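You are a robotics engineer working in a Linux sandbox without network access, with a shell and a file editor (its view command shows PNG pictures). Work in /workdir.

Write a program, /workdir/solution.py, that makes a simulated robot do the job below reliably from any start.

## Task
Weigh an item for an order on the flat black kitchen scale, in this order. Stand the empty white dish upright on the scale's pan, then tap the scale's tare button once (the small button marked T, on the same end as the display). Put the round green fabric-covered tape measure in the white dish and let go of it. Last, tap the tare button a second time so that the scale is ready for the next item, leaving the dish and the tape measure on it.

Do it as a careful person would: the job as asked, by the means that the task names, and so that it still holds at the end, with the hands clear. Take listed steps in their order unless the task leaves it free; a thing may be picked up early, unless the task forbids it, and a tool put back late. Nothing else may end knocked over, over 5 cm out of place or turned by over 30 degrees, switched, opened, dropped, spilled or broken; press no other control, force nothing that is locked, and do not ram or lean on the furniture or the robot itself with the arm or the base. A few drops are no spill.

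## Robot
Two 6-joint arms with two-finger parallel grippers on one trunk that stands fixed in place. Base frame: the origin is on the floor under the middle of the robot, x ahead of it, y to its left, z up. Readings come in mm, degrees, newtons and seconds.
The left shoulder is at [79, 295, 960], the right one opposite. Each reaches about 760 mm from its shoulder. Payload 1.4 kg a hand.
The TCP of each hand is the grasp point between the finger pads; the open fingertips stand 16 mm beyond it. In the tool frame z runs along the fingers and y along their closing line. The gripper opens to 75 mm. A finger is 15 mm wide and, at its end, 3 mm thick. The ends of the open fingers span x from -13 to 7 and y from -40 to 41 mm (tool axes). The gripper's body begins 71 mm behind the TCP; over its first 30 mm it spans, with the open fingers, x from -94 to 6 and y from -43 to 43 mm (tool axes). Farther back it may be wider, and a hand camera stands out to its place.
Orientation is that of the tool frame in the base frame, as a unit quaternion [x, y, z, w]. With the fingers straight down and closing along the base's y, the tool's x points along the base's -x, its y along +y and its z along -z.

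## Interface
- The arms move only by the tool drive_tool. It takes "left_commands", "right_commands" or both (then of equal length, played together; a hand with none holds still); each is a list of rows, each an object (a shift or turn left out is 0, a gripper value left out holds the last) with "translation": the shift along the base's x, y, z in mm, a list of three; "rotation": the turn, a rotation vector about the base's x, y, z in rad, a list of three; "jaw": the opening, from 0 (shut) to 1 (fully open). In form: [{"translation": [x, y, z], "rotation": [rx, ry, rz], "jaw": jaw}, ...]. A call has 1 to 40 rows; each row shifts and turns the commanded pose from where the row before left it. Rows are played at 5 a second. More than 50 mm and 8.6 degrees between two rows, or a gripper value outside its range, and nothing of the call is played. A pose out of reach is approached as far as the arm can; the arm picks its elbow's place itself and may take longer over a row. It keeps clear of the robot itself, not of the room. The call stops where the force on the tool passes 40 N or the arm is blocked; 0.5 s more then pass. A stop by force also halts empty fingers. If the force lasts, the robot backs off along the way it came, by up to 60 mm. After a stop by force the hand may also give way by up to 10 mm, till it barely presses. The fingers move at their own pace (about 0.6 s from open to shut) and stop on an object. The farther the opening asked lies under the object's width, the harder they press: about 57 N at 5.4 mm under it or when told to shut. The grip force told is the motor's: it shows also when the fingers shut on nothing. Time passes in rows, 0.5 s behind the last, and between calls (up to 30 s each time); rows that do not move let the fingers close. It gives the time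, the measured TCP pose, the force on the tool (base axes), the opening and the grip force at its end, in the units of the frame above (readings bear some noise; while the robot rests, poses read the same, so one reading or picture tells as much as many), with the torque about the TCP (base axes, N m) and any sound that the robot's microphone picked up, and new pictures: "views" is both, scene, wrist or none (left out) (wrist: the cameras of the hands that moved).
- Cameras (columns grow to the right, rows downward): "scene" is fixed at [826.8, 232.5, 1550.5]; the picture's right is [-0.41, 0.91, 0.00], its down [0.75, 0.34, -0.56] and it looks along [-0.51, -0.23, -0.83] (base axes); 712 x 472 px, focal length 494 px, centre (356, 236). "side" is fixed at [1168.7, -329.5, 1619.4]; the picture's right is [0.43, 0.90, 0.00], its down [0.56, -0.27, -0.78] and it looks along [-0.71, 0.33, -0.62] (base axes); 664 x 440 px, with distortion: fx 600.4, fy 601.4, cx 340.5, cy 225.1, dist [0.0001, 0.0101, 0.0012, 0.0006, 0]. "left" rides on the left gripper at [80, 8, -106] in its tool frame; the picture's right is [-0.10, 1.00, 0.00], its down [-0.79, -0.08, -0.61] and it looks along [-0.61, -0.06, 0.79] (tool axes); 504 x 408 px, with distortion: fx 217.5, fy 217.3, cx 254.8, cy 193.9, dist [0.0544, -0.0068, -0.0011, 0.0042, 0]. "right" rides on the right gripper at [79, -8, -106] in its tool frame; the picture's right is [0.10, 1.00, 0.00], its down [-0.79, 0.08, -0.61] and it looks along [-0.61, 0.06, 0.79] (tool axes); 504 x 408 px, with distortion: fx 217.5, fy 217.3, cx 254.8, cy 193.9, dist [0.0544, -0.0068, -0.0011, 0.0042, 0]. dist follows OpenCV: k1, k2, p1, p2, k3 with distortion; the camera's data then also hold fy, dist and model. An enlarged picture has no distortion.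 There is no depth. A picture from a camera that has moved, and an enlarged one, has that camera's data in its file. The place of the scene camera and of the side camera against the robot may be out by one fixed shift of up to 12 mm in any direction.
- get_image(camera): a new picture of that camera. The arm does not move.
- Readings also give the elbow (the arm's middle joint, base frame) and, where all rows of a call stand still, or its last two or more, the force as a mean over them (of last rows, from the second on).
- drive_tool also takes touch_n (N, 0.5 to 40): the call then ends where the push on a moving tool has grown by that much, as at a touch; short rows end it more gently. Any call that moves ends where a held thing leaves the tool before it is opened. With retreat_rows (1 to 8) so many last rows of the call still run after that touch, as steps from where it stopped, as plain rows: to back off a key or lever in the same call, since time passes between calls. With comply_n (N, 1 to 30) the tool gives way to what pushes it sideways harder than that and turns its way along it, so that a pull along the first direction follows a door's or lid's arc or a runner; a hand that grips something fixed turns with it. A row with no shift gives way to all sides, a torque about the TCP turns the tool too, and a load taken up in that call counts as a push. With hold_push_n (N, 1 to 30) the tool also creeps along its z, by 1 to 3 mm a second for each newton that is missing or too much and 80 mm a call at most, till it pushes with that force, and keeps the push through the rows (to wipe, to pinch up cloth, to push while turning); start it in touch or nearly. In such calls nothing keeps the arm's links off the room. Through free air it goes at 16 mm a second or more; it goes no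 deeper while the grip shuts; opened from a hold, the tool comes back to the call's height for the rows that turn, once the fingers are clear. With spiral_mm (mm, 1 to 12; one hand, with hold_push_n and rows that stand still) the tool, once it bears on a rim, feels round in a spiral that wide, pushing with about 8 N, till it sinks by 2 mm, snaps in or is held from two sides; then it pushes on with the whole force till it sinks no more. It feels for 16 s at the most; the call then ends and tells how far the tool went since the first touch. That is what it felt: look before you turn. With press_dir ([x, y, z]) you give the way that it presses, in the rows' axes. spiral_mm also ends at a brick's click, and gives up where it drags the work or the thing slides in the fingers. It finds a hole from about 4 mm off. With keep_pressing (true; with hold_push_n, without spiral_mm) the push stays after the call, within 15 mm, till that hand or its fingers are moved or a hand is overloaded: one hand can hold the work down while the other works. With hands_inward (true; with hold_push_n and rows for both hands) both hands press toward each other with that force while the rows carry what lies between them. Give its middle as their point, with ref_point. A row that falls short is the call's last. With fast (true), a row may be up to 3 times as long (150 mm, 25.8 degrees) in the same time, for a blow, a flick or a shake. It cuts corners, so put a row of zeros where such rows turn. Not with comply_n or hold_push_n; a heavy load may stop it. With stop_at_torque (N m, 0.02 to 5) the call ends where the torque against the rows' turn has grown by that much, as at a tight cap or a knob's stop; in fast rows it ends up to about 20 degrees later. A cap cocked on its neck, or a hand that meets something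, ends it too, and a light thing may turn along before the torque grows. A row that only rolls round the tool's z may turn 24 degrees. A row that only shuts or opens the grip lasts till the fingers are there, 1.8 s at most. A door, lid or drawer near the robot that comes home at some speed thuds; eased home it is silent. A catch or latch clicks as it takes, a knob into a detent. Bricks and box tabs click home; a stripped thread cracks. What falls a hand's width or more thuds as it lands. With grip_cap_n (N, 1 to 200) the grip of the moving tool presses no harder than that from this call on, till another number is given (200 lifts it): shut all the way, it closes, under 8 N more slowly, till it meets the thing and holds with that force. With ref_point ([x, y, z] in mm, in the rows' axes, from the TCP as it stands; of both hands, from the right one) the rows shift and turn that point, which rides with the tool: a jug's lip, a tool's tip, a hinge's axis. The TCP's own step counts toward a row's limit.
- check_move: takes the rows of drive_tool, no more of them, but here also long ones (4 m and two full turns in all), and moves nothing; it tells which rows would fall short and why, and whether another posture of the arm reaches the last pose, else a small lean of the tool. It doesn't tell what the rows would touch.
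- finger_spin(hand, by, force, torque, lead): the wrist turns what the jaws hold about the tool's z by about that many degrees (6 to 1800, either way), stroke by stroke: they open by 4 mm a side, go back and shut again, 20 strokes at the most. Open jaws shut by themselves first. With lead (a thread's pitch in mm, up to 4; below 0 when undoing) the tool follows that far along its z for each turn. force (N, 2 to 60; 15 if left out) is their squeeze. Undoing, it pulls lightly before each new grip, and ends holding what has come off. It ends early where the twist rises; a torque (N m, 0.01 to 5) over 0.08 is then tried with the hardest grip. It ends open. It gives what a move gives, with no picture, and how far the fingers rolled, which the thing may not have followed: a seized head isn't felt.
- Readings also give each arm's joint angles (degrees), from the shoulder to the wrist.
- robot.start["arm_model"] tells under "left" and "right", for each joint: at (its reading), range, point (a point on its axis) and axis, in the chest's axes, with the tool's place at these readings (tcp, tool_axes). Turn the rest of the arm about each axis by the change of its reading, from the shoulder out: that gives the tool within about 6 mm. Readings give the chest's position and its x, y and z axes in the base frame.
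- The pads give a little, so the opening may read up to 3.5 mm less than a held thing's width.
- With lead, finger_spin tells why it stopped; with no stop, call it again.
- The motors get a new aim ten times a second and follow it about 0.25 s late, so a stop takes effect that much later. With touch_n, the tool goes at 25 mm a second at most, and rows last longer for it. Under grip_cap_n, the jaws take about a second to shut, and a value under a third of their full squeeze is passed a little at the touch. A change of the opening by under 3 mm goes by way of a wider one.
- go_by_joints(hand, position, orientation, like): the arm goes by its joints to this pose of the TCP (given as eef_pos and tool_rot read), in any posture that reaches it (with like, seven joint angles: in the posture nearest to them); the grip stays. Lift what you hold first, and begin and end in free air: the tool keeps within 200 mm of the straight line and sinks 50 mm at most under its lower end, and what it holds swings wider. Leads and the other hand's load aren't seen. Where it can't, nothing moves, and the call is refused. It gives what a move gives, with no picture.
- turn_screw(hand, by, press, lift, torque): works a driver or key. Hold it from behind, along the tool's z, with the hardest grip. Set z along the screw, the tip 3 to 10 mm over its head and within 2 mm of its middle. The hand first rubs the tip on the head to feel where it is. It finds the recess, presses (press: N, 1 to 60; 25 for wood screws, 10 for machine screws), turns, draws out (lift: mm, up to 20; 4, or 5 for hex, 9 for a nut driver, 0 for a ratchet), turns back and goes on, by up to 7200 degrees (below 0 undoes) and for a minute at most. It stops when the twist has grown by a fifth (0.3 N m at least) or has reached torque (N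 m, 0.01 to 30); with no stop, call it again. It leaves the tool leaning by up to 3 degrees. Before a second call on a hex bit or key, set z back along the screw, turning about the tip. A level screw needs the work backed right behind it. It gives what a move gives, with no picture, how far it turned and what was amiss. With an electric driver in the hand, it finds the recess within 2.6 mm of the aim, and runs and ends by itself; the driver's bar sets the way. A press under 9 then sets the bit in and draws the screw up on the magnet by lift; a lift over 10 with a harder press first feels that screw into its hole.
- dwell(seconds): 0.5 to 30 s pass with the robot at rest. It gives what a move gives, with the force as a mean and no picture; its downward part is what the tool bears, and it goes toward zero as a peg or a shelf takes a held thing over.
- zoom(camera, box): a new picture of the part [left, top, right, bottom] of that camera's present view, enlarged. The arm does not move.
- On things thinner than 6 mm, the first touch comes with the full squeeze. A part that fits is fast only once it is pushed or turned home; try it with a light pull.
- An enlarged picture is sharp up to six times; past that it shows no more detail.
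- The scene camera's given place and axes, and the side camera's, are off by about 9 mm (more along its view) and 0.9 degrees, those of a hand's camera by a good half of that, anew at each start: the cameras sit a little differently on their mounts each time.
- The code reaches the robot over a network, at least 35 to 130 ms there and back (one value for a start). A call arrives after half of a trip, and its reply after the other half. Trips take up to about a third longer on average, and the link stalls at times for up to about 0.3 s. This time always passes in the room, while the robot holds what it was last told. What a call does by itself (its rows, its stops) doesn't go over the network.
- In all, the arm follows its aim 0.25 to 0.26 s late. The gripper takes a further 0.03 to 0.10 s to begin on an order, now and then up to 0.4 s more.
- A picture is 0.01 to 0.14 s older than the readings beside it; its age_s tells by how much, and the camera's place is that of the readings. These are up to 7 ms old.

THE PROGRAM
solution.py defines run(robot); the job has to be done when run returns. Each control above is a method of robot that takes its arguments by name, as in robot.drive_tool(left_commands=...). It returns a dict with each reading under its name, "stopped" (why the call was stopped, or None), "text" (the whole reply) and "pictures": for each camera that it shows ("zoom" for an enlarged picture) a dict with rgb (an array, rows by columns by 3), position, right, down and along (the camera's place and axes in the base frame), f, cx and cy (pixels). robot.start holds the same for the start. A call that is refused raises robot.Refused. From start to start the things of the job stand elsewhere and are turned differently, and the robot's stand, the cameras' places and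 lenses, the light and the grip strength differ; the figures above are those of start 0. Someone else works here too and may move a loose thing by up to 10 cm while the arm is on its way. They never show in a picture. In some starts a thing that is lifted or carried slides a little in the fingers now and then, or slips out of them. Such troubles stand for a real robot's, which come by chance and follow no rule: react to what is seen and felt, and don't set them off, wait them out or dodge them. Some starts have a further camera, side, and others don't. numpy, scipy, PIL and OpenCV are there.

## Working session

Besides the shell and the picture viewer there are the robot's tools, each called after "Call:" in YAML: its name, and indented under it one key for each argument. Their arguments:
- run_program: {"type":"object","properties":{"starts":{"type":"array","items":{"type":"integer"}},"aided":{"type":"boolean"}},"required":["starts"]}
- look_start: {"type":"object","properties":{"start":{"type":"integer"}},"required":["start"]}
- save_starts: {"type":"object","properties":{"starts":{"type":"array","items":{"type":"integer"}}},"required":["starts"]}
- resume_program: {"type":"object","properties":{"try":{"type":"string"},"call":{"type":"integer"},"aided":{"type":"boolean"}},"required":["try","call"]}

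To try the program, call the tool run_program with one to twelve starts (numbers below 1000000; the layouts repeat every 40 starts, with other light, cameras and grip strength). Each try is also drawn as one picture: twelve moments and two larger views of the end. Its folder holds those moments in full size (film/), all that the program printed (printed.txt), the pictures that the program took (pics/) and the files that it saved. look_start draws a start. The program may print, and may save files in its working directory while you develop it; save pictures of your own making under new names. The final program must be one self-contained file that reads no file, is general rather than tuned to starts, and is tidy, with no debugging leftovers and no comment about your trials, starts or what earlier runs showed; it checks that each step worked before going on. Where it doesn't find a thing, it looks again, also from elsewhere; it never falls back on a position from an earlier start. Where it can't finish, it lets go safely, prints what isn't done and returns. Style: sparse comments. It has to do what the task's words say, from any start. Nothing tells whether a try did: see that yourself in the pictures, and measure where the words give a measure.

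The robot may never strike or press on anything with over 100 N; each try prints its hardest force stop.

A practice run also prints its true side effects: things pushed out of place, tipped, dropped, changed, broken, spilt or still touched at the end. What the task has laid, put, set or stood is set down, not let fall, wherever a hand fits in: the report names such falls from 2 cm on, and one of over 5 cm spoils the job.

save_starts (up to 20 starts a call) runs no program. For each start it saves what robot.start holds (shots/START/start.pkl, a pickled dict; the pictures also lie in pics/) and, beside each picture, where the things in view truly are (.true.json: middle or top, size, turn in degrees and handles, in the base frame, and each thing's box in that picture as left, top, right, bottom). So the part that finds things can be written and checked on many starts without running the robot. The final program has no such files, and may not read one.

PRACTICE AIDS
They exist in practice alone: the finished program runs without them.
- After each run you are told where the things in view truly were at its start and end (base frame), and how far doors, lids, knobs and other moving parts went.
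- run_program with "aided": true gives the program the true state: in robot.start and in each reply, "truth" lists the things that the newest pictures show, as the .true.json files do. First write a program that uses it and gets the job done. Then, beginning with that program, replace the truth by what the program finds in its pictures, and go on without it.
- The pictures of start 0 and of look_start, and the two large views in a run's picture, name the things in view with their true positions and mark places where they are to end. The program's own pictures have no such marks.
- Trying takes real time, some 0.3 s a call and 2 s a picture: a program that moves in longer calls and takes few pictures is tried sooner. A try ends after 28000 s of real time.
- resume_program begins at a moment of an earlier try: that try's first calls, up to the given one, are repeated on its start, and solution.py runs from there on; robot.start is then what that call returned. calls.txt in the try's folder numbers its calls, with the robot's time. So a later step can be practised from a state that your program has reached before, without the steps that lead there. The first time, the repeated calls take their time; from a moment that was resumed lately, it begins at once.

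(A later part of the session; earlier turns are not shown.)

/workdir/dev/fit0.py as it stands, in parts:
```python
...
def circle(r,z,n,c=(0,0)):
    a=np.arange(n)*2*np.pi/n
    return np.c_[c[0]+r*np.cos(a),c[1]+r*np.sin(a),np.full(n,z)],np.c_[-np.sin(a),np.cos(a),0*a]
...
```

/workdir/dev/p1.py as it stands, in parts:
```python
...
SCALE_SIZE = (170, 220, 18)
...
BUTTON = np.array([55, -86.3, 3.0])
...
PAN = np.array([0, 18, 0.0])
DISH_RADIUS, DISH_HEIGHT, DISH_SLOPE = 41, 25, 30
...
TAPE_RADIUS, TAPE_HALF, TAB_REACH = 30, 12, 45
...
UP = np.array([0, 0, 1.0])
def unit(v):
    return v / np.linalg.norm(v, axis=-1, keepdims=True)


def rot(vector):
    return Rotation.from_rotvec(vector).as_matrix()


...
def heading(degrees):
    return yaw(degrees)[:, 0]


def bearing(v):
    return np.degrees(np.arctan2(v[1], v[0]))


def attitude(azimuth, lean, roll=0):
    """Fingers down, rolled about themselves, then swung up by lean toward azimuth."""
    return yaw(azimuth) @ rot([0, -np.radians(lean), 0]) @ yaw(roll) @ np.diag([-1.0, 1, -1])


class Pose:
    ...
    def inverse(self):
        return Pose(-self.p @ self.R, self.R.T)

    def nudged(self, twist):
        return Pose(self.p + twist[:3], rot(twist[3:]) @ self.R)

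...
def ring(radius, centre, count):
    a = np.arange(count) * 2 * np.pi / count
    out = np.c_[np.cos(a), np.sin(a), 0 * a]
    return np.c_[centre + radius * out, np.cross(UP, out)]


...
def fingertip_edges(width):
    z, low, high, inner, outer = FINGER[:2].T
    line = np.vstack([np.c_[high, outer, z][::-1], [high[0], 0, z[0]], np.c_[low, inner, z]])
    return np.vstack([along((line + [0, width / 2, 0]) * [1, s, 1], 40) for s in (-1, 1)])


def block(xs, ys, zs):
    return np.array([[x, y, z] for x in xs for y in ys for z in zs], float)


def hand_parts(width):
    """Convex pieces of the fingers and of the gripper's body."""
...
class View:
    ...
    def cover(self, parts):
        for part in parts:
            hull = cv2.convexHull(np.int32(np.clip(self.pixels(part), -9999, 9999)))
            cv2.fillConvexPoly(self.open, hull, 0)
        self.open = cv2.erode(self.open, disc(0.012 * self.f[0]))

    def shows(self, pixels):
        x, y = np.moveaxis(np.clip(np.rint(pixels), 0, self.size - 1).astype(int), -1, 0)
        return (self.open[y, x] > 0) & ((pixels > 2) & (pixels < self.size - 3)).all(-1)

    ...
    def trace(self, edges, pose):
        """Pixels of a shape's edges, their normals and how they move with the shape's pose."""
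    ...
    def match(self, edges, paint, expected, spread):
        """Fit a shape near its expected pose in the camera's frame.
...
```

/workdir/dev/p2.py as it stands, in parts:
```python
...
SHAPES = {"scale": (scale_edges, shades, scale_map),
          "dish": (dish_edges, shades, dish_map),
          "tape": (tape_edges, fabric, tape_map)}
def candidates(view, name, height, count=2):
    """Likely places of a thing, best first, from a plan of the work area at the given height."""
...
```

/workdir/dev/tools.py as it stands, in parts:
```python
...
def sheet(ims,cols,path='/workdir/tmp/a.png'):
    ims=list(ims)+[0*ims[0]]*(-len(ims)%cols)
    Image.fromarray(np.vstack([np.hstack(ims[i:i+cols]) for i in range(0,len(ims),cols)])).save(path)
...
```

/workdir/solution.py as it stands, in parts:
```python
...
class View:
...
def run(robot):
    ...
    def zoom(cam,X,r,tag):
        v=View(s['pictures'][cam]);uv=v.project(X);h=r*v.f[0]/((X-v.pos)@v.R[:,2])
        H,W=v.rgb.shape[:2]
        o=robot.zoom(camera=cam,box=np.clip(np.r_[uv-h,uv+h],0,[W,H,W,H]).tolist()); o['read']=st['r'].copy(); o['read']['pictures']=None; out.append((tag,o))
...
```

```bash
cd /workdir && cat > dev/p3.py <<'E'


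class Belief:
    """Kalman filter over the errors of joints and cameras and the places of things."""

    def __init__(self):
        self.slots, self.mean, self.spread = {}, np.zeros(0), np.zeros((0, 0))

    def __getitem__(self, name):
        return self.mean[self.slots[name]]

    def reset(self, name, sigma):
        if name not in self.slots:
            self.slots[name] = np.arange(6) + len(self.mean)
            self.mean, self.spread = np.pad(self.mean, (0, 6)), np.pad(self.spread, (0, 6))
        slot = self.slots[name]
        self.mean[slot] = self.spread[slot] = self.spread[:, slot] = 0
        self.loosen(name, sigma)

    def loosen(self, name, sigma):
        self.spread[self.slots[name], self.slots[name]] += np.square(sigma)

    def expect(self, measure):
        """The pose that measure gives now, its spread and how it depends on the state."""
        pose, mean, slopes = measure(), self.mean, []
        for step in 1e-5 * np.eye(len(mean)):
            self.mean = mean + step
            slopes.append((measure() - pose) / 1e-5)
        self.mean, slopes = mean, np.transpose(slopes)
        return pose, slopes @ self.spread @ slopes.T + np.diag(sigmas(0.5, 0.3) ** 2), slopes

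    def learn(self, slopes, spread, change, information):
        gain = self.spread @ slopes.T @ np.linalg.inv(spread)
        left = np.linalg.inv(np.linalg.inv(spread) + information)
        self.mean = self.mean + gain @ change
        self.spread = self.spread - gain @ (spread - left) @ gain.T
        self.spread = (self.spread + self.spread.T) / 2


def sigmas(mm, degrees):
    return np.r_[np.broadcast_to(mm, 3), np.radians(np.broadcast_to(degrees, 3))]


class Trouble(Exception):
    """A step did not work out."""


class Arm:
    # How far each joint trails its command through friction, and how far off its reading may be.
    TRAIL = np.radians([0.22, 0.7, 0.35, 0.3, 0.25, 0.3])
    OFFSET = np.radians([0.8, 0.8, 0.8, 2, 2, 2.5])

    def __init__(self, robot, name, belief):
        self.robot, self.name, self.belief = robot, name, belief
        model = robot.start["arm_model"][name]
        chest = Pose(robot.start["chest position"], np.transpose(robot.start["chest axes"]))
        self.used = np.linalg.norm(model["axis"], axis=1) > 0.5
        self.home = np.radians(model["at"])[self.used]
        self.limits = np.radians(model["range"])[self.used].T
        self.points = chest(model["point"])[self.used]
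        self.axes = unit(np.array(model["axis"])[self.used] @ chest.R.T)
        axes = Rotation.from_matrix(np.transpose(model["tool_axes"])).as_matrix()
        self.tool = chest * Pose(model["tcp"], axes)
        self.read(robot.start)
        self.aim = self.joints
        belief.reset(name + " joints", self.OFFSET)

    def read(self, reply):
        joints = np.radians(reply[self.name + "_joint angles"])[self.used]
        pose, slopes = self.forward(joints)
        self.joints = joints + np.linalg.pinv(slopes[:3]) @ (reply[self.name + "_eef_pos"] - pose.p)
        self.width = reply[self.name + "_width"]

    def forward(self, joints):
        link, points, axes = Pose(), [], []
        for point, axis, turn in zip(self.points, self.axes, rot(self.axes * (joints - self.home)[:, None])):
            points.append(link(point))
            axes.append(link.R @ axis)
            link = link * Pose(point - turn @ point, turn)
        pose = link * self.tool
        return pose, np.vstack([np.cross(axes, pose.p - points).T, np.transpose(axes)])

    @property
    def posture(self):
        return self.joints + self.belief[self.name + " joints"]

    @property
    def pose(self):
        return self.forward(self.posture)[0]

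    def facing(self, point):
        return bearing(point - self.points[0])

    def solve(self, pose, joints=None):
        joints = self.home if joints is None else joints
        scale = np.repeat([1, 200], 3)
        for _ in range(30):
            now, slopes = self.forward(joints)
            error, slopes = scale * (pose - now), scale[:, None] * slopes
            if np.linalg.norm(error) < 0.1:
                return joints
            step = np.linalg.solve(slopes.T @ slopes + 10 * np.eye(6), slopes.T @ error)
            joints = np.clip(joints + step / max(1, 2 * abs(step).max()), *self.limits + [[0.04], [-0.04]])
        return None

    def leeway(self, *poses):
        """Degrees that the joints keep from their ends, and the elbow from being straight."""
        least, joints = 90, None
        for pose in poses:
            joints = self.solve(pose, joints)
            if joints is None:
                return -90
            least = min(least, np.degrees(abs(joints - self.limits).min()), np.degrees(joints[2]) - 30)
        return least

    def move(self, *poses, pace=25, straight=True):
        """Go through the poses, by straight lines or else by the joints."""
        postures, start = [self.posture], self.pose
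        for pose in poses:
            way = pose - start
            count = 1 + int(max(np.linalg.norm(way[:3]) / 30, np.linalg.norm(way[3:]) / 0.2)) * straight
            for k in range(count):
                postures.append(self.solve(start.nudged(way * (k + 1) / count), postures[-1]))
                if postures[-1] is None:
                    raise Trouble(f"a pose is out of the {self.name} arm's reach")
            start = pose
        self.play(self.aims(postures[1:], pace))

    def aims(self, postures, pace):
        """Commands that run ahead of each joint by what friction holds it back."""
        joints, aims = self.joints, []
        lead = np.clip(self.aim - joints, -2.5 * self.TRAIL, 2.5 * self.TRAIL)
        for posture in postures:
            goal = posture - self.belief[self.name + " joints"]
            way = self.forward(goal)[0] - self.forward(joints)[0]
            count = 1 + int(max(np.linalg.norm(way[:3]) / pace, abs(goal - joints).max() / 0.11))
            step = (goal - joints) / count
            for _ in range(count):
                behind = lead * np.sign(step) < self.TRAIL
                share = np.minimum(abs(step) / np.where(behind, 0.7 * self.TRAIL, 0.1), 1)
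                lead = lead + share * (np.sign(step) * self.TRAIL - lead)
                joints = joints + step
                aims.append(np.clip(joints + lead, *self.limits + [[0.02], [-0.02]]))
        return aims

    def rows(self, aims):
        poses, rows = [self.forward(aim)[0] for aim in [self.aim, *aims]], []
        for before, after in zip(poses, poses[1:]):
            way = after - before
            count = 1 + int(max(np.linalg.norm(way[:3]) / 48, np.linalg.norm(way[3:]) / 0.145))
            rows += [{"translation": (way[:3] / count).tolist(), "rotation": (way[3:] / count).tolist()}] * count
        return rows

    def play(self, aims):
        rows, before = self.rows(aims), self.joints
        self.aim = aims[-1]
        try:
            for first in range(0, len(rows), 40):
                self.send(rows[first:first + 40])
        finally:
            moved = abs(self.joints - before)
            self.belief.loosen(self.name + " joints",
                               self.OFFSET * (0.15 * np.tanh(moved / 0.03) + 0.3 * np.tanh(moved.sum())))

    def send(self, rows, **options):
        reply = self.robot.drive_tool(**{self.name + "_commands": rows}, **options)
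        self.read(reply)
        if reply["stopped"]:
            self.aim = self.joints
            raise Trouble(f"the {self.name} arm was stopped: {reply['stopped']}")

    def settle(self, pose, within=1.2, tries=6):
        for _ in range(tries):
            if np.linalg.norm(pose.p - self.pose.p) < within:
                break
            self.move(pose, pace=8)

    def jaw(self, width, **options):
        self.send([{"jaw": float(np.clip(width / 75, 0, 1))}], **options)
E
cat > dev/p4.py <<'E'


def holding(attitude, grip, point):
    """The tool's pose that brings a point of the tool to a point of the room."""
    return Pose(point - attitude @ np.asarray(grip, float), attitude)


class Job:
    def __init__(self, robot):
        self.robot, self.belief = robot, Belief()
        self.arms = {name: Arm(robot, name, self.belief) for name in ("left", "right")}
        self.lenses = {name: View(picture) for name, picture in robot.start["pictures"].items()}
        self.fixed = [name for name in ("scene", "side") if name in self.lenses]
        self.frames = {}
        self.attach("table", None, Pose(760 * UP), sigmas([0, 0, 15], 0))
        for name in self.fixed:
            self.attach(name, None, self.lenses[name].pose, sigmas(9, 0.7))
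        for name, arm in self.arms.items():
            self.attach(name, arm, self.lenses[name].pose, sigmas(4, 0.35))

    # Frames ride on the room, on the table or on a hand.

    def origin(self, parent):
        return Pose() if parent is None else parent.pose if isinstance(parent, Arm) else self.pose(parent)

    def attach(self, name, parent, pose, sigma):
        self.frames[name] = parent, self.origin(parent).inverse() * pose
        self.belief.reset(name, sigma)

    def pose(self, name):
        parent, offset = self.frames[name]
        return self.origin(parent) * offset.nudged(self.belief[name])

    @property
    def table(self):
        return self.pose("table").p[2]

    # Seeing

    def picture(self, camera, points=None):
        """A new view, enlarged to the given points of the base frame; None if they are out of sight."""
        lens, eye = self.lenses[camera], self.pose(camera)
        if points is None:
            view = View(self.robot.get_image(camera=camera)["pictures"][camera])
        else:
            pixels = lens.pixels(eye.inverse()(points))
            if lens.shows(pixels).mean() < 0.25:
                return None
            low, high = np.clip([pixels.min(0), pixels.max(0)], 0, lens.size)
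            half = np.maximum((high - low) / 2, lens.size / 10)
            box = np.clip([(low + high) / 2 - half, (low + high) / 2 + half], 0, lens.size)
            view = View(self.robot.zoom(camera=camera, box=box.ravel().tolist())["pictures"]["zoom"])
        view.pose = eye
        view.cover([(eye.inverse() * arm.pose)(part) for name, arm in self.arms.items()
                    if camera in (name, *self.fixed) for part in hand_parts(arm.width)])
        return view

    def measure(self, view, edges, paint, relative, least):
        expected, spread, slopes = self.belief.expect(relative)
        pose, information, agreement = view.match(edges, paint, expected, spread)
        if agreement >= least:
            self.belief.learn(slopes, spread, pose - expected, information)
        return agreement >= least

    def see(self, camera, name, least=0.55):
        """Look at a thing where it is believed to be and learn from it; False if it isn't there."""
        edges, paint, _ = SHAPES[name]
        pose, eye = self.pose(name), self.pose(camera)
        points = pose(edges(pose.inverse()(eye.p))[:, :3])
        margin = 30 * ring(1, 0, 4)[:, :3] @ eye.R.T
        view = self.picture(camera, (points[:, None] + margin).reshape(-1, 3))
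        return view is not None and self.measure(
            view, edges, paint, lambda: self.pose(camera).inverse() * self.pose(name), least)

    def see_fingers(self, arm):
        """Find how the hand's camera sits, from the tips of the open fingers."""
        edges = fingertip_edges(arm.width)
        view = self.picture(arm.name, arm.pose(block((-20, 15), (-55, 55), (0, 25))))
        view.open[:] = 1
        return self.measure(view, lambda eye: edges, shades,
                            lambda: self.pose(arm.name).inverse() * arm.pose, 0.65)

    def suppose(self, name, pose):
        """Take a thing to be about there, standing on what lies under it."""
        if name == "dish":
            pose = Pose([*pose.p[:2], self.ground(pose.p)])
        spread = {"scale": sigmas([15, 15, 0], [0, 0, 3]), "dish": sigmas([15, 15, 0.5], [0.5, 0.5, 0]),
                  "tape": sigmas([15, 15, 10], [3, 3, 0])}
        self.attach(name, "table", pose, spread[name])

    def ground(self, points, margin=0):
        over = (abs(self.pose("scale").inverse()(points)[..., :2]) < np.divide(SCALE_SIZE[:2], 2) + margin).all(-1)
        return self.table + SCALE_SIZE[2] * over

    def search(self, name, cameras):
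        height = {"scale": SCALE_SIZE[2], "dish": DISH_HEIGHT + 5, "tape": 2 * TAPE_HALF}[name]
        for camera in cameras:
            for _, pose in candidates(self.picture(camera), name, self.table + height, 3):
                self.suppose(name, pose)
                if self.see(camera, name, 0.62):
                    return True
        return False

    def find(self, name):
        if self.search(name, [*self.fixed, *self.arms]):
            return
        for arm in self.arms.values():
            for turn in (45, 20):
                self.park(arm, turn)
                if self.search(name, [arm.name, *self.fixed]):
                    return
            self.park(arm)
        raise Trouble(f"the {name} is nowhere to be seen")

    def watch(self, arm, name):
        """Look at a loose thing from the hand, allowing for it to have been nudged."""
        self.belief.loosen(name, sigmas([2, 2, 0], 0))
        if not self.see(arm.name, name):
            self.belief.loosen(name, sigmas([12, 12, 0], 0))
            if not self.see(arm.name, name, 0.62):
                raise Trouble(f"the {name} is not where it was")

    # Moving

    def park(self, arm, turn=0):
        azimuth = -np.sign(arm.points[0, 1]) * turn
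        place = arm.points[0] + 280 * heading(azimuth)
        arm.move(Pose([*place[:2], self.table + 210], attitude(azimuth, 15)), pace=40, straight=False)

    # The dish

    def rim_pose(self, foot, azimuth, roll):
        rim = foot - (DISH_RADIUS + 0.5) * heading(azimuth) + DISH_HEIGHT * UP
        return holding(attitude(azimuth, DISH_SLOPE, roll), [-2, 0, -1], rim)

    def plan_dish(self):
        foot, pan = self.pose("dish").p, self.pose("scale")(PAN)

        def best(arm, place, roll):
            options = []
            for turn in range(-180, 180, 15):
                azimuth = arm.facing(place) + turn
                pose = self.rim_pose(place, azimuth, roll)
                leeway = arm.leeway(pose, pose * Pose([0, 0, -90]))
                options.append((min(leeway, 20) - abs(turn) / 20, azimuth))
            return max(options)

        plans = []
        for arm in sorted(self.arms.values(), key=lambda a: np.linalg.norm(a.points[0] - foot)):
            for roll in (-90, 90):
                (take, azimuth), (put, goal) = best(arm, foot, roll), best(arm, pan, roll)
                plans.append((min(take, put) - roll / 60, arm, roll, azimuth, goal))
            plan = max(plans, key=lambda p: p[0])
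            if plan[0] > 0:
                return plan[1:]
        raise Trouble("the dish is out of reach")

    def place_dish(self):
        arm, roll, azimuth, goal = self.plan_dish()

        def grasp(back):
            return self.rim_pose(self.pose("dish").p, azimuth, roll) * Pose([0, 0, -back])

        arm.jaw(24)
        arm.move(grasp(90), pace=35, straight=False)
        self.see(arm.name, "scale")
        self.watch(arm, "dish")
        arm.move(grasp(32), pace=15)
        self.watch(arm, "dish")
        arm.settle(grasp(22), 2)
        self.watch(arm, "dish")
        arm.settle(grasp(0), 1.5)
        self.watch(arm, "dish")
        arm.settle(grasp(0), 1.5)
        arm.jaw(0)
        self.attach("dish", arm, self.pose("dish"), sigmas(4, 5))
        arm.move(arm.pose + 36 * UP, pace=10)
        self.see(arm.name, "dish")

        def over_pan(height):
            foot = self.pose("scale")(PAN) + height * UP
            return self.levelled(arm, "dish", attitude(goal, DISH_SLOPE, roll), foot)

        arm.move(over_pan(18))
        self.belief.loosen("dish", sigmas(2, 3))
        self.see(arm.name, "dish")
        self.see(arm.name, "scale", 0.45)
        arm.settle(over_pan(6), 2)
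        self.see(arm.name, "scale", 0.45)
        arm.settle(over_pan(-1.5), 1, 3)
        arm.jaw(18)
        self.attach("dish", "table", Pose([*self.pose("dish").p[:2], self.table + SCALE_SIZE[2]]),
                    sigmas([4, 4, 0.5], [0.5, 0.5, 0]))
        arm.move(arm.pose * Pose([0, 0, -60]), pace=10)
        self.see(arm.name, "scale", 0.45)
        self.see(arm.name, "dish")
        self.park(arm)

    def levelled(self, arm, name, attitude, point):
        """The tool's pose near an attitude that holds a thing level at a point."""
        held = arm.pose.inverse() * self.pose(name)
        return holding(rot(np.cross(attitude @ held.R[:, 2], UP)) @ attitude, held.p, point)

    # The tare button

    def tare(self):
        button = self.pose("scale")(BUTTON)
        arm = min(self.arms.values(), key=lambda a: np.linalg.norm(a.points[0] - button))
        azimuth = arm.facing(button)

        def above(height, lean):
            return holding(attitude(azimuth, lean), [4.5, 0, 13], self.pose("scale")(BUTTON) + height * UP)

        lean = next(lean for lean in range(10, 55, 5) if arm.leeway(above(-30, lean), above(90, lean)) > 20)
        arm.jaw(0)
        arm.move(above(80, lean), pace=35, straight=False)
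        self.see(arm.name, "scale", 0.45)
        arm.move(above(25, lean), pace=15)
        self.see(arm.name, "scale", 0.45)
        arm.settle(above(10, lean))
        self.see(arm.name, "scale", 0.45)
        for h in (6, 4, 2, 0, -2, -4, -8):
            arm.move(above(h, lean), pace=6)
            self.see(arm.name, "scale", 0.45)
        arm.move(above(40, lean), pace=15)
        self.see(arm.name, "scale", 0.45)
        self.park(arm)

    # The tape measure

    def place_tape(self):
        arm, azimuth, lean = self.arms["left"], -55, 53

        def grasp(back, height):
            middle = self.pose("tape").p - back * heading(azimuth) + height * UP
            return holding(attitude(azimuth, lean), [-0.5, 0, 8], middle)

        arm.jaw(75)
        arm.move(grasp(90, 70), pace=35, straight=False)
        self.watch(arm, "tape")
        arm.move(grasp(60, 25), pace=15)
        self.watch(arm, "tape")
        arm.settle(grasp(40, 8), 2)
        self.watch(arm, "tape")
        arm.settle(grasp(22, 2), 1.5)
        self.watch(arm, "tape")
        arm.settle(grasp(0, 0), 1.5)
        self.watch(arm, "tape")
        arm.settle(grasp(0, 0), 1.5)
        self.watch(arm, "tape")
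        for c in self.fixed: self.picture(c, self.pose("tape")(block((-70, 70), (-70, 70), (-20, 110))))
        arm.jaw(0)
        self.attach("tape", arm, self.pose("tape"), sigmas(3, 4))
        start = arm.pose
        arm.move(start + 14 * UP - 5 * heading(azimuth), start + 14 * UP - 60 * heading(azimuth), pace=10)
        self.see(arm.name, "tape")
        goal = arm.facing(self.pose("dish").p)

        def over_dish(back, height):
            middle = self.pose("dish").p - back * heading(goal) + (height + TAPE_HALF) * UP
            return holding(attitude(goal, lean), (arm.pose.inverse() * self.pose("tape")).p, middle)

        arm.move(arm.pose + 130 * heading(azimuth - 90) + 5 * UP, over_dish(90, 30))
        self.belief.loosen("tape", sigmas(2, 3))
        self.see(arm.name, "tape")
        self.see(arm.name, "dish")
        arm.move(over_dish(70, 48), over_dish(0, 48), pace=15)
        self.see(arm.name, "scale", 0.45)
        self.see(arm.name, "dish")
        arm.settle(over_dish(0, 32))
        self.see(arm.name, "dish")
        arm.settle(over_dish(0, 16), 1, 4)
        self.see(arm.name, "dish")
        for c in self.fixed: self.picture(c, self.pose("tape")(block((-60, 60), (-60, 60), (-20, 40))))
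        arm.jaw(arm.width + 7)
        self.see(arm.name, "dish")
        self.attach("tape", "table", self.pose("tape") + -10 * UP, sigmas(5, [8, 8, 0]))
        arm.move(arm.pose + 50 * UP, pace=10)
        self.see(arm.name, "tape")
        self.park(arm)
        for c in self.fixed: self.see(c, "tape")

    def run(self):
        for arm in self.arms.values():
            self.park(arm)
            self.see_fingers(arm)
        self.find("scale")
        for camera in self.fixed[1:]:
            self.see(camera, "scale")
        self.find("dish")
        self.place_dish()
        self.tare()
        self.find("tape")
        self.place_tape()


def run(robot):
    Job(robot).run()
E
cat > dev/hook.py <<'E'


import pickle, time as _time
np.set_printoptions(precision=1, suppress=True, linewidth=200)
_LOG = []; _CTX = {}
_match, _measure, _see, _run, _move, _picture = View.match, Job.measure, Job.see, run, Arm.move, Job.picture
def _f(v): return '[' + ' '.join('%.1f' % x for x in v) + ']'
def _match2(self, edges, paint, expected, spread, *a, **k):
    t = _time.process_time()
    r = _match(self, edges, paint, expected, spread, *a, **k)
    d = r[0] - expected
    tag = _CTX.pop('tag', 'fingers')
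    print('  #%d %s q=%.2f d=%s sd=%s chi=%.0f t=%.1f' % (len(_LOG), tag, r[2], _f(d * [1, 1, 1, 57, 57, 57]), _f(np.sqrt(np.diag(spread))[:3]), d @ np.linalg.inv(spread) @ d, _time.process_time() - t))
    _LOG.append(dict(tag=tag, view={k: (v if k != 'pose' else (v.p, v.R)) for k, v in self.__dict__.items()}, expected=(expected.p, expected.R), spread=spread, pose=(r[0].p, r[0].R), q=r[2], at=self.trace(edges, r[0])[0]))
    return r
def _see2(self, camera, name, *a, **k):
    _CTX['tag'] = camera + ' ' + name; _CTX['job'] = self
    r = _see(self, camera, name, *a, **k)
    _CTX.pop('tag', None)
    if 'scale' in self.frames:
        S = self.pose('scale').inverse(); p = self.pose(name)
        print('     ->', r, name, _f(p.p), 'tilt %.0f' % p.tilt, 'onscale', _f(S(p.p)), 'table %.1f' % self.table, ('tip on scale ' + _f(S(self.arms[camera].pose([6.5, 0, 12.5]))) + ' in tool ' + _f(self.arms[camera].pose.inverse()(p.p))) if camera in self.arms else '')
    return r
def _move2(self, *poses, **k):
    try: return _move(self, *poses, **k)
    finally: print('     move', self.name, _f(poses[-1].p), 'err', _f(self.pose.p - poses[-1].p), 'lead', _f(np.degrees(self.aim - self.joints)), 'q', np.degrees(self.joints).astype(int).tolist())
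View.match, Job.see, Arm.move = _match2, _see2, _move2
class _Robot:
    def __init__(self, robot): self.r = robot; self.start = robot.start; self.Refused = robot.Refused; self.n = 0; self.last = {}
    def __getattr__(self, name):
        def call(**k):
            self.n += 1
            r = getattr(self.r, name)(**k)
            if name == 'drive_tool':
                h = 'left' if 'left_commands' in k else 'right'
                extra = [l for l in r['text'].split('\n') if not l.startswith(('left_', 'right_', 'clock', 'chest', 'left joints', 'right joints'))]
                print('c%d t=%.1f %s rows=%d w=%.1f g=%.0f F=%s' % (self.n, r['clock'], h, len(k[h + '_commands']), r[h + '_width'], r[h + '_grasp_force'], _f(r[h + '_ft_force'])), r['stopped'] or '', extra or '')
            for t in r.get('truth') or []:
                if any(w in t['name'] for w in ('dish', 'tape', 'tare', 'vase', 'spool')) or t['name'] == 'kitchen scale':
                    v = (t['centre'], t.get('tilt'), t.get('yaw'), t.get('now'))
                    if self.last.get(t['name']) != v and 'rewind' not in t['name']: print('   TRUE', t['name'], *v)
                    self.last[t['name']] = v
            return r
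        return call
def run(robot):
    try: _run(_Robot(robot))
    except Exception:
        import traceback; print(traceback.format_exc())
    finally:
        pickle.dump(_LOG, open('log.pkl', 'wb'))
        j = _CTX.get('job')
        if j: print('state', {k: _f(j.belief[k] * (57.3 if 'joints' in k else np.array([1, 1, 1, 57, 57, 57]))) for k in ('left joints', 'right joints', 'left', 'right')})
        print(' ' * 3000)
E
cat > dev/build.sh <<'E'
cd /workdir; cat dev/p1.py dev/p2.py dev/p3.py dev/p4.py > solution.py
if [ "$1" != final ]; then cat dev/hook.py >> solution.py; fi
python3 -m py_compile solution.py
E
cat > dev/show.py <<'E'
# show.py RUN cols size idx...   (idx: number, a-b, or text in tag)
from tools import *
run=glob.glob(f'/workdir/runs/{sys.argv[1]}')[0];L=pickle.load(open(run+'/log.pkl','rb'));cols,size=int(sys.argv[2]),int(sys.argv[3]);ids=[]
for a in sys.argv[4:]:
    if a.isdigit(): ids.append(int(a))
    elif a[0].isdigit(): x,y=a.split('-');ids+=range(int(x),min(len(L),int(y)+1))
    else: ids+=[i for i,l in enumerate(L) if a in l['tag']]
ims=[]
for i in ids:
    l=L[i];im=l['view']['rgb'].copy();m=l['view']['open']
    im[cv2.morphologyEx(m,cv2.MORPH_GRADIENT,np.ones((2,2)))>0]=(0,0,255)
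    k=size/im.shape[1];im=cv2.resize(im,None,fx=k,fy=k,interpolation=cv2.INTER_AREA)
    im=np.pad(im,((0,int(size*.82)-im.shape[0]),(0,0),(0,0)))
    for p in np.clip((l['at']+.5)*k-.5,-999,9999): cv2.circle(im,(int(p[0]*16),int(p[1]*16)),14,(255,0,0),-1,cv2.LINE_AA,4)
    lab='%d %s %.2f'%(i,l['tag'],l['q']);cv2.putText(im,lab,(3,14),0,.45,(0,0,0),3);cv2.putText(im,lab,(3,14),0,.45,(255,255,0),1);ims.append(im)
sheet(ims,cols)
E
sh dev/build.sh
```

```text
(no output)
```

Call:
run_program:
  starts: [0]
  aided: true

```text
start 0: the program ran to its end; ended at 71 s after 72 calls; force stops 0; side effects: none; picture: runs/005_start0/film.png
truly, at the start (base frame, mm): glazed bead dish middle [348.0, 176.0, 772.0], turned 33.0 degrees; kitchen scale pan top [479.0, -15.0, 778.0], turned -45.0 degrees; kitchen scale tare button middle [445.0, -128.0, 779.0], slid to -0.0 (shut 0.0, open 2.0); fabric covered tape measure middle [614.0, 167.0, 790.0], turned -105.0 degrees; resin pendant middle [387.0, 324.0, 763.0], turned -15.0 degrees; resin pendant middle [363.0, 366.0, 763.0], turned -40.0 degrees; kitchen scale middle [467.0, -28.0, 769.0], turned -45.0 degrees; resin pendant middle [321.0, 390.0, 763.0], turned -65.0 degrees; round nose pliers handle middle [486.0, 304.0, 764.0], turned to -0.0 degrees (shut 0.0, open 13.0); round nose pliers middle [510.0, 316.0, 764.0], turned -37.0 degrees; spinner switch middle [507.0, 400.0, 802.0], turned to -20.0 degrees (shut -20.0, open 20.0); silver bangle middle [276.0, 467.0, 763.0], turned -45.0 degrees; small glue tube middle [559.0, 157.0, 771.0], turned -4.0 degrees; long beading needle middle [592.0, 118.0, 826.0], turned -108.0 degrees; long beading needle middle [593.0, 117.0, 827.0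], turned -107.0 degrees; glue tube cap middle [557.0, 120.0, 770.0], turned -4.0 degrees
truly, at the end (base frame, mm): glazed bead dish middle [480.0, -15.0, 790.0], turned 9.0 degrees; kitchen scale pan top [479.0, -15.0, 778.0], turned -45.0 degrees; kitchen scale tare button middle [445.0, -128.0, 779.0], slid to -0.0 (shut 0.0, open 2.0); fabric covered tape measure middle [614.0, 167.0, 790.0], turned -105.0 degrees; tape measure rewind button middle [614.0, 167.0, 802.0], slid to -0.0 (shut 0.0, open 1.0); tape measure pull tab middle [637.0, 198.0, 790.0], slid to 0.0 (shut 0.0, open 1500.0); small glue tube middle [575.0, 165.0, 769.0], turned -3.0 degrees; small glue tube middle [559.0, 157.0, 771.0], turned -4.0 degrees; thick clear elastic cord spool middle [623.0, 167.0, 771.0], turned -105.0 degrees; round wooden tray middle [603.0, 152.0, 766.0], turned -105.0 degrees; long beading needle middle [596.0, 118.0, 827.0], turned -108.0 degrees; long beading needle middle [592.0, 118.0, 826.0], turned -108.0 degrees; long beading needle middle [591.0, 117.0, 826.0], turned -108.0 degrees; long beading needle middle [593.0, 117.0, 827.0], turned -107.0 degrees; glue tube cap middle [573.0, 128.0, 770.0], turned -3.0 degrees; glue tube cap middle [557.0, 120.0, 770.0], turned -4.0 degrees
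truly, parts that move: kitchen scale tare button slides from 0 (shut) to 2 (open) mm: -0 at the start, -0 to 2 on the way, -0 at the end; round nose pliers handle turns from 0 (shut) to 13 (open) degrees: -0 at the start, -0 to -0 on the way, -0 at the end; spinner switch turns from -20 (shut) to 20 (open) degrees: -20 at the start, -20 to -20 on the way, -20 at the end; spinner turntable turns from 0 (shut) to 360 (open) degrees: 0 at the start, 0 to 0 on the way, 0 at the end; curing lamp start button slides from 0 (shut) to 2 (open) mm: -0 at the start, -0 to -0 on the way, -0 at the end; tool drawer slides from 0 (shut) to 320 (open) mm: 0 at the start, 0 to 0 on the way, 0 at the end; tape measure rewind button slides from 0 (shut) to 1 (open) mm: -0 at the start, -0 to -0 on the way, -0 at the end; tape measure pull tab slides from 0 (shut) to 1500 (open) mm: 0 at the start, 0 to 0 on the way, 0 at the end
```

```bash
cd /workdir; cat runs/005_start0/printed.txt | sed 's/ \+/ /g; s/ t=0\..$//; s/ sd=\[[^]]*\]//; s/ q \[.*//' | cut -c1-170
```

```text
c1 t=1.2 left rows=3 w=75.0 g=0 F=[4.9 -0.5 2.1] 
 TRUE glazed bead dish [348.0, 176.0, 772.0] 0 33.0 None
 TRUE kitchen scale tare button [445.0, -128.0, 779.0] None None -0.0
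 TRUE fabric covered tape measure [614.0, 167.0, 790.0] 0 -105.0 None
 TRUE kitchen scale [467.0, -28.0, 769.0] 0 -45.0 None
 move left [339.8 300.1 970.0] err [1.6 -0.5 -0.7] lead [-0.4 -1.0 0.4 -0.0 -0.4 -0.4]
 #0 fingers q=0.50 d=[-1.8 11.2 -2.3 -0.2 -0.0 -0.0] chi=8
c3 t=3.4 right rows=6 w=75.0 g=0 F=[4.3 0.3 3.5] 
 move right [340.0 -299.9 970.0] err [0.1 0.3 2.7] lead [-0.3 -0.4 0.6 -0.5 -0.3 -0.6]
 #1 fingers q=0.94 d=[4.1 4.5 -2.0 -0.2 -0.0 -0.4] chi=3
 #2 scene scale q=0.95 d=[1.6 -0.6 -11.3 -0.2 0.3 -0.2] chi=1
 -> True scale [475.9 -33.0 786.3] tilt 0 onscale [0.0 0.0 0.0] table 768.3 
 #3 side scale q=0.95 d=[5.1 -1.9 17.1 0.1 1.3 1.3] chi=5
 -> True scale [469.2 -29.0 781.8] tilt 0 onscale [0.0 0.0 0.0] table 763.8 
 #4 scene dish q=0.90 d=[-1.6 -0.8 0.7 -0.3 -0.2 0.1] chi=0
 -> True dish [349.3 175.7 764.1] tilt 0 onscale [-228.9 59.6 -18.0] table 764.1 
c10 t=8.3 left rows=1 w=24.0 g=0 F=[3.7 -0.7 2.2] 
c11 t=12.4 left rows=18 w=24.0 g=0 F=[2.8 -1.1 0.0] 
 move left [264.5 190.0 866.1] err [1.0 -0.6 1.1] lead [0.5 -0.6 0.6 -0.3 0.5 -0.4]
 #5 left scale q=0.77 d=[6.7 4.6 5.4 -0.9 0.8 -2.8] chi=3
 -> True scale [471.4 -34.6 783.3] tilt 0 onscale [0.0 0.0 0.0] table 765.3 tip on scale [-302.5 27.5 75.8] in tool [-192.6 162.1 191.7]
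 #6 left dish q=0.84 d=[-8.7 -3.0 -5.0 -0.3 0.2 -0.1] chi=19
 -> True dish [345.4 177.4 763.8] tilt 0 onscale [-236.1 60.5 -18.5] table 764.3 tip on scale [-300.5 25.9 76.7] in tool [-5.7 13.7 131.1]
c14 t=14.6 left rows=4 w=24.0 g=0 F=[-1.4 -2.9 1.5] 
 TRUE glazed bead dish [399.0, 111.0, 772.0] 0 35.0 None
 move left [289.3 187.6 815.7] err [-2.4 0.6 -1.5] lead [-0.6 0.5 0.3 -0.5 -0.5 -0.5]
 #7 left dish q=0.10 d=[7.0 2.8 3.2 -0.6 0.4 0.3] chi=3
 -> False dish [345.4 177.4 763.8] tilt 0 onscale [-236.1 60.5 -18.5] table 764.3 tip on scale [-284.1 35.8 21.0] in tool [-2.5 26.8 73.2]
 #8 left dish q=0.77 d=[57.5 21.5 53.4 -0.4 -0.2 0.6] chi=42
 -> True dish [394.3 119.3 762.2] tilt 0 onscale [-160.2 53.6 -18.5] table 762.7 tip on scale [-288.6 36.9 20.3] in tool [-58.2 79.2 100.9]
c17 t=18.4 left rows=12 w=24.0 g=0 F=[-2.3 2.5 1.3] 
 move left [343.2 128.8 805.4] err [-0.4 0.0 -0.3] lead [0.1 0.6 -0.2 -0.1 -0.3 -0.3]
 #9 left dish q=0.76 d=[-0.9 1.6 0.5 0.1 -0.3 0.2] chi=1
 -> True dish [394.3 118.8 762.1] tilt 0 onscale [-160.1 52.7 -18.5] table 762.6 tip on scale [-201.9 33.9 13.4] in tool [-3.4 23.0 62.5]
c19 t=20.0 left rows=3 w=24.0 g=0 F=[-2.7 1.4 2.1] 
 TRUE small flowered vase [598.0, 107.0, 789.0] 0 -105.0 None
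 move left [354.0 126.7 786.3] err [-1.2 1.2 -0.5] lead [-0.3 0.6 -0.2 -1.0 -0.6 -0.4]
c20 t=20.8 left rows=1 w=24.0 g=0 F=[-0.2 0.5 0.7] 
 move left [354.0 126.7 786.3] err [0.2 -0.9 -0.7] lead [-0.2 0.3 0.2 -0.5 -0.0 -0.2]
 #10 left dish q=0.74 d=[0.1 -0.5 -0.6 -0.0 -0.0 0.0] chi=0
 -> True dish [394.4 119.3 762.1] tilt 0 onscale [-160.4 53.2 -18.5] table 762.7 tip on scale [-192.1 38.0 -6.1] in tool [0.0 23.8 40.5]
c22 t=22.0 left rows=1 w=24.0 g=0 F=[0.1 0.7 -0.7] 
 move left [354.1 127.2 786.3] err [-1.0 1.3 -1.5] lead [-0.1 -0.2 0.0 0.3 0.3 -0.2]
c23 t=22.7 left rows=1 w=24.0 g=0 F=[0.0 0.3 -2.2] 
 move left [354.1 127.2 786.3] err [-1.5 1.5 -0.5] lead [-0.0 -0.3 -0.4 -0.2 0.3 0.1]
c24 t=23.5 left rows=1 w=24.0 g=0 F=[0.3 -1.4 -2.0] 
 move left [354.1 127.2 786.3] err [0.2 -0.0 0.5] lead [0.0 -0.0 -0.3 -0.4 0.3 0.2]
c25 t=24.4 left rows=1 w=2.0 g=57 F=[0.9 -0.6 0.3] 
 TRUE glazed bead dish [399.0, 111.0, 781.0] 15 37.0 None
c26 t=25.8 left rows=4 w=2.0 g=57 F=[0.2 0.0 -2.7] 
 TRUE glazed bead dish [396.0, 114.0, 815.0] 14 37.0 None
 move left [354.6 127.0 823.1] err [-1.7 2.0 -2.0] lead [0.1 -0.9 -0.5 0.0 0.2 0.0]
 #11 left dish q=0.76 d=[8.4 3.2 -4.6 3.1 8.2 7.0] chi=8
 -> True dish [396.2 120.5 802.2] tilt 11 onscale [-159.2 55.8 24.2] table 760.0 tip on scale [-193.6 40.8 33.6] in tool [-2.2 26.9 38.8]
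c28 t=29.2 left rows=12 w=1.8 g=58 F=[-7.3 6.6 0.2] 
 TRUE glazed bead dish [479.0, -24.0, 802.0] 3 8.0 None
 TRUE thick clear elastic cord spool [623.0, 167.0, 771.0] 0 -105.0 None
 move left [453.7 7.0 823.6] err [-3.3 3.6 -4.2] lead [-0.1 0.6 -0.8 -0.2 -0.1 -0.0]
 #12 left dish q=0.75 d=[-1.6 -2.2 0.5 -0.6 3.8 0.6] chi=3
 -> True dish [478.8 -13.1 789.1] tilt 3 onscale [-6.4 19.3 11.0] table 760.1 tip on scale [-40.2 22.6 29.2] in tool [-0.8 25.6 40.4]
 TRUE glazed bead dish [480.0, -24.0, 802.0] 3 8.0 None
 #13 left scale q=0.68 d=[-11.3 -3.8 -8.0 0.7 -0.6 -1.7] chi=6
 -> True scale [469.8 -29.6 777.6] tilt 0 onscale [0.0 0.0 0.0] table 759.6 tip on scale [-29.9 14.7 27.5] in tool [-10.3 16.7 48.6]
c31 t=30.8 left rows=1 w=1.8 g=57 F=[-3.8 2.6 1.5] 
 TRUE glazed bead dish [476.0, -13.0, 793.0] 2 9.0 None
 move left [452.4 5.6 814.8] err [-4.2 2.7 -3.2] lead [0.0 0.7 -0.9 -0.2 0.4 -0.0]
c32 t=31.6 left rows=1 w=1.8 g=57 F=[-4.6 3.8 -0.1] 
 TRUE glazed bead dish [478.0, -15.0, 794.0] 1 9.0 None
 move left [452.4 5.6 814.8] err [-1.3 1.2 -2.0] lead [0.0 0.5 -1.0 -0.4 0.6 -0.1]
c33 t=32.3 left rows=1 w=1.8 g=57 F=[-4.2 2.6 -0.2] 
 TRUE glazed bead dish [480.0, -16.0, 796.0] 1 9.0 None
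 move left [452.4 5.6 814.8] err [0.0 -0.2 -0.4] lead [0.1 0.2 -0.8 -0.4 0.5 0.1]
 #14 left scale q=0.73 d=[0.5 1.8 0.8 0.1 0.1 0.3] chi=2
 -> True scale [469.6 -29.2 777.7] tilt 0 onscale [0.0 0.0 0.0] table 759.7 tip on scale [-34.9 20.9 24.2] in tool [-18.8 23.6 44.8]
c35 t=33.6 left rows=1 w=1.8 g=57 F=[4.9 -1.5 1.2] 
 TRUE glazed bead dish [480.0, -15.0, 790.0] 0 9.0 None
 move left [452.1 5.8 807.3] err [-0.4 0.7 0.0] lead [0.2 0.9 -0.0 -0.1 0.3 0.0]
c36 t=34.6 left rows=1 w=17.8 g=0 F=[0.7 -0.4 1.1] 
c37 t=36.9 left rows=9 w=17.8 g=0 F=[0.7 -0.2 -2.5] 
 move left [438.6 17.3 864.1] err [-1.0 2.2 -3.3] lead [0.3 -1.0 -0.1 -0.1 0.3 0.4]
 #15 left scale q=0.83 d=[1.4 -1.0 0.4 -0.0 0.7 0.7] chi=3
 -> True scale [468.5 -27.4 778.5] tilt 0 onscale [0.0 0.0 0.0] table 760.5 tip on scale [-55.5 17.3 71.6] in tool [-18.1 32.3 95.4]
 #16 left dish q=0.92 d=[-0.8 -0.2 -1.7 0.3 0.3 0.3] chi=2
 -> True dish [482.0 -14.4 778.8] tilt 0 onscale [0.0 19.2 0.3] table 760.5 tip on scale [-55.7 17.6 71.2] in tool [0.7 35.4 95.3]
c40 t=44.0 left rows=28 w=17.8 g=0 F=[-0.1 -0.3 0.1] 
 move left [339.8 300.1 970.5] err [-0.3 0.6 1.0] lead [-0.0 -0.4 0.3 0.3 -0.1 0.4]
c41 t=45.2 right rows=1 w=0.0 g=44 F=[1.7 0.8 0.6] 
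c42 t=47.2 right rows=7 w=0.0 g=44 F=[-7.9 -3.6 -1.9] 
 move right [448.4 -127.1 875.1] err [0.9 2.1 1.1] lead [0.1 0.4 0.3 -0.8 -0.1 -0.2]
 #17 right scale q=0.94 d=[5.5 -1.7 -2.9 -0.7 2.3 -3.9] chi=3
 -> True scale [467.5 -27.9 778.3] tilt 0 onscale [0.0 0.0 0.0] table 760.3 tip on scale [55.1 -88.0 82.7] in tool [-35.2 85.4 105.2]
c44 t=49.0 right rows=4 w=0.0 g=44 F=[-1.5 -0.7 2.4] 
 move right [447.5 -126.9 819.9] err [-0.1 0.2 0.9] lead [0.2 0.9 0.2 -0.3 0.4 -0.3]
 #18 right scale q=0.89 d=[1.1 0.0 -0.0 -0.1 -0.0 -0.2] chi=1
 -> True scale [467.4 -27.8 778.3] tilt 0 onscale [0.0 0.0 0.0] table 760.3 tip on scale [54.9 -88.5 28.9] in tool [-50.0 83.1 52.3]
c46 t=50.5 right rows=2 w=0.0 g=44 F=[0.6 -0.5 1.6] 
 move right [447.4 -126.9 804.9] err [-0.3 -0.8 0.6] lead [0.4 0.9 0.5 -0.6 0.5 -0.2]
 #19 right scale q=0.88 d=[0.5 -0.5 -0.2 0.1 -0.1 -0.1] chi=0
 -> True scale [467.3 -27.8 778.3] tilt 0 onscale [0.0 0.0 0.0] table 760.3 tip on scale [55.0 -88.7 13.8] in tool [-53.0 83.3 37.2]
c48 t=51.7 right rows=1 w=0.0 g=44 F=[-1.0 -0.8 1.3] 
 move right [447.3 -126.9 800.9] err [-0.0 -0.5 -0.3] lead [0.5 0.6 0.8 -1.0 0.7 -0.0]
 #20 right scale q=0.89 d=[-0.0 0.3 0.0 -0.1 -0.1 -0.0] chi=0
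 -> True scale [467.3 -27.8 778.3] tilt 0 onscale [0.0 0.0 0.0] table 760.3 tip on scale [54.5 -88.8 8.7] in tool [-54.3 82.8 31.9]
c50 t=53.0 right rows=1 w=0.0 g=44 F=[-3.4 -2.3 1.1] 
 move right [447.3 -126.9 798.9] err [-1.0 0.1 -2.4] lead [0.2 0.2 0.5 -0.3 0.1 -0.1]
 #21 right scale q=0.85 d=[0.1 -0.1 0.1 0.0 -0.0 -0.0] chi=0
 -> True scale [467.3 -27.8 778.3] tilt 0 onscale [0.0 0.0 0.0] table 760.3 tip on scale [53.6 -88.9 4.8] in tool [-55.6 82.0 27.5]
c52 t=54.2 right rows=1 w=0.0 g=44 F=[1.9 1.4 0.0] 
 move right [447.3 -126.9 796.9] err [-0.0 -0.8 0.1] lead [-0.1 0.4 -0.2 -0.2 -0.3 -0.2]
 #22 right scale q=0.88 d=[-1.6 0.5 0.3 0.1 -0.0 0.1] chi=6
 -> True scale [467.4 -27.8 778.3] tilt 0 onscale [0.0 0.0 0.0] table 760.3 tip on scale [54.1 -88.8 5.1] in tool [-55.0 82.4 28.5]
c54 t=55.5 right rows=1 w=0.0 g=44 F=[-1.3 -1.2 1.4] 
 move right [447.3 -126.9 794.9] err [0.3 0.1 1.5] lead [-0.2 0.8 -0.3 -0.3 -0.4 -0.3]
 #23 right scale q=0.88 d=[-1.0 0.1 0.1 0.0 -0.0 0.2] chi=3
 -> True scale [467.4 -27.8 778.3] tilt 0 onscale [0.0 0.0 0.0] table 760.3 tip on scale [54.1 -87.8 4.7] in tool [-54.2 82.0 28.1]
c56 t=56.7 right rows=1 w=0.0 g=44 F=[-1.2 -0.7 2.4] 
 TRUE kitchen scale tare button [445.0, -128.0, 779.0] None None 0.5
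 move right [447.3 -126.9 792.9] err [0.5 0.2 2.7] lead [-0.1 1.2 -0.1 -0.5 -0.2 -0.2]
 #24 right scale q=0.90 d=[-0.7 -0.0 0.1 -0.0 0.1 0.2] chi=2
 -> True scale [467.4 -27.8 778.3] tilt 0 onscale [0.0 0.0 0.0] table 760.3 tip on scale [54.3 -87.6 3.8] in tool [-54.1 82.1 27.5]
c58 t=57.8 right rows=1 w=0.0 g=44 F=[3.0 3.0 3.9] ['heard: click']
 TRUE kitchen scale tare button [445.0, -128.0, 777.0] None None 2.0
 move right [447.3 -126.9 790.9] err [0.6 0.5 2.9] lead [-0.1 1.4 0.5 -0.8 0.2 0.1]
 #25 right scale q=0.87 d=[-0.6 -0.1 0.0 -0.0 -0.0 0.0] chi=1
 -> True scale [467.3 -27.8 778.4] tilt 0 onscale [0.0 0.0 0.0] table 760.4 tip on scale [54.2 -87.4 2.0] in tool [-54.4 81.8 25.6]
c60 t=59.4 right rows=2 w=0.0 g=43 F=[-3.9 0.2 8.2] 
 move right [447.3 -126.9 786.9] err [0.2 0.4 6.2] lead [-0.1 2.2 0.5 -1.2 0.3 0.0]
 #26 right scale q=0.88 d=[-0.6 -0.6 0.0 0.0 -0.0 0.0] chi=2
 -> True scale [467.3 -27.8 778.3] tilt 0 onscale [0.0 0.0 0.0] table 760.3 tip on scale [54.1 -87.4 1.5] in tool [-54.1 82.0 25.3]
c62 t=61.2 right rows=4 w=0.0 g=44 F=[0.2 1.8 -2.9] 
 TRUE kitchen scale tare button [445.0, -128.0, 779.0] None None -0.0
 move right [447.3 -126.9 834.9] err [-1.2 -1.2 -1.2] lead [-0.0 -0.5 -0.9 0.6 0.3 -0.3]
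 #27 right scale q=0.91 d=[-1.2 1.4 -0.2 -0.2 -0.2 0.1] chi=2
 -> True scale [467.3 -27.9 778.3] tilt 0 onscale [0.0 0.0 0.0] table 760.3 tip on scale [53.4 -90.3 40.9] in tool [-50.5 82.4 64.0]
c64 t=63.7 right rows=7 w=0.0 g=44 F=[2.4 0.8 2.5] 
 move right [340.0 -299.9 970.3] err [1.8 -2.6 0.9] lead [-0.0 -0.9 0.8 0.3 -0.2 -0.0]
 #28 scene tape q=0.79 d=[-1.4 -4.2 -18.2 -0.2 -1.3 0.9] chi=3
 -> True tape [617.5 169.5 801.3] tilt 2 onscale [-33.0 246.0 22.9] table 760.4 
c67 t=65.3 left rows=1 w=75.0 g=0 F=[2.2 -0.4 -0.1] 
c68 t=68.5 left rows=13 w=75.0 g=0 F=[-3.4 -0.2 2.0] 
 TRUE tape measure pull tab [637.0, 198.0, 790.0] None None 0.0
 move left [562.1 248.7 875.7] err [0.4 0.9 -1.1] lead [-0.2 0.4 0.1 -0.8 -0.5 -0.1]
 #29 left tape q=0.64 d=[-4.4 -18.4 0.8 5.1 -0.5 0.6] chi=14
 -> True tape [619.6 167.0 799.5] tilt 1 onscale [-31.2 245.5 20.8] table 760.7 tip on scale [-124.1 265.2 95.2] in tool [12.6 -3.2 132.9]
c70 t=70.6 left rows=6 w=75.0 g=0 F=[-6.2 0.4 1.9] 
 move left [581.3 221.7 828.9] err [-0.3 0.6 -1.0] lead [0.4 0.3 0.1 -1.0 0.8 0.4]
 #30 left tape q=0.44 d=[-2.4 -0.1 2.9 -0.4 -0.4 0.2] chi=1
 -> False tape [619.6 167.0 799.5] tilt 1 onscale [-31.2 245.5 20.8] table 760.7 tip on scale [-91.5 256.0 36.5] in tool [-17.7 0.4 70.9]
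 #31 left tape q=0.50 d=[-2.5 -0.6 4.3 0.1 -0.0 0.0] chi=0
 -> False tape [619.6 167.0 799.5] tilt 1 onscale [-31.2 245.5 20.8] table 760.7 tip on scale [-91.5 256.0 36.5] in tool [-17.7 0.4 70.9]
Traceback (most recent call last):
 File "solution.py", line 876, in run
 try: _run(_Robot(robot))
 ~~~~^^^^^^^^^^^^^^^
 File "solution.py", line 830, in run
 Job(robot).run()
 ~~~~~~~~~~~~~~^^
 File "solution.py", line 826, in run
 self.place_tape()
 ~~~~~~~~~~~~~~~^^
 File "solution.py", line 774, in place_tape
 self.watch(arm, "tape")
 ~~~~~~~~~~^^^^^^^^^^^^^
 File "solution.py", line 653, in watch
 raise Trouble(f"the {name} is not where it was")
<run_path>.Trouble: the tape is not where it was

state {'left joints': '[-0.4 -0.2 0.0 -1.4 -0.6 -1.4]', 'right joints': '[-1.0 0.4 -0.1 0.5 -0.9 3.4]', 'left': '[3.1 -0.1 0.8 0.2 0.0 0.0]', 'right': '[1.4 -4.2 4.0 -0.1
 
```

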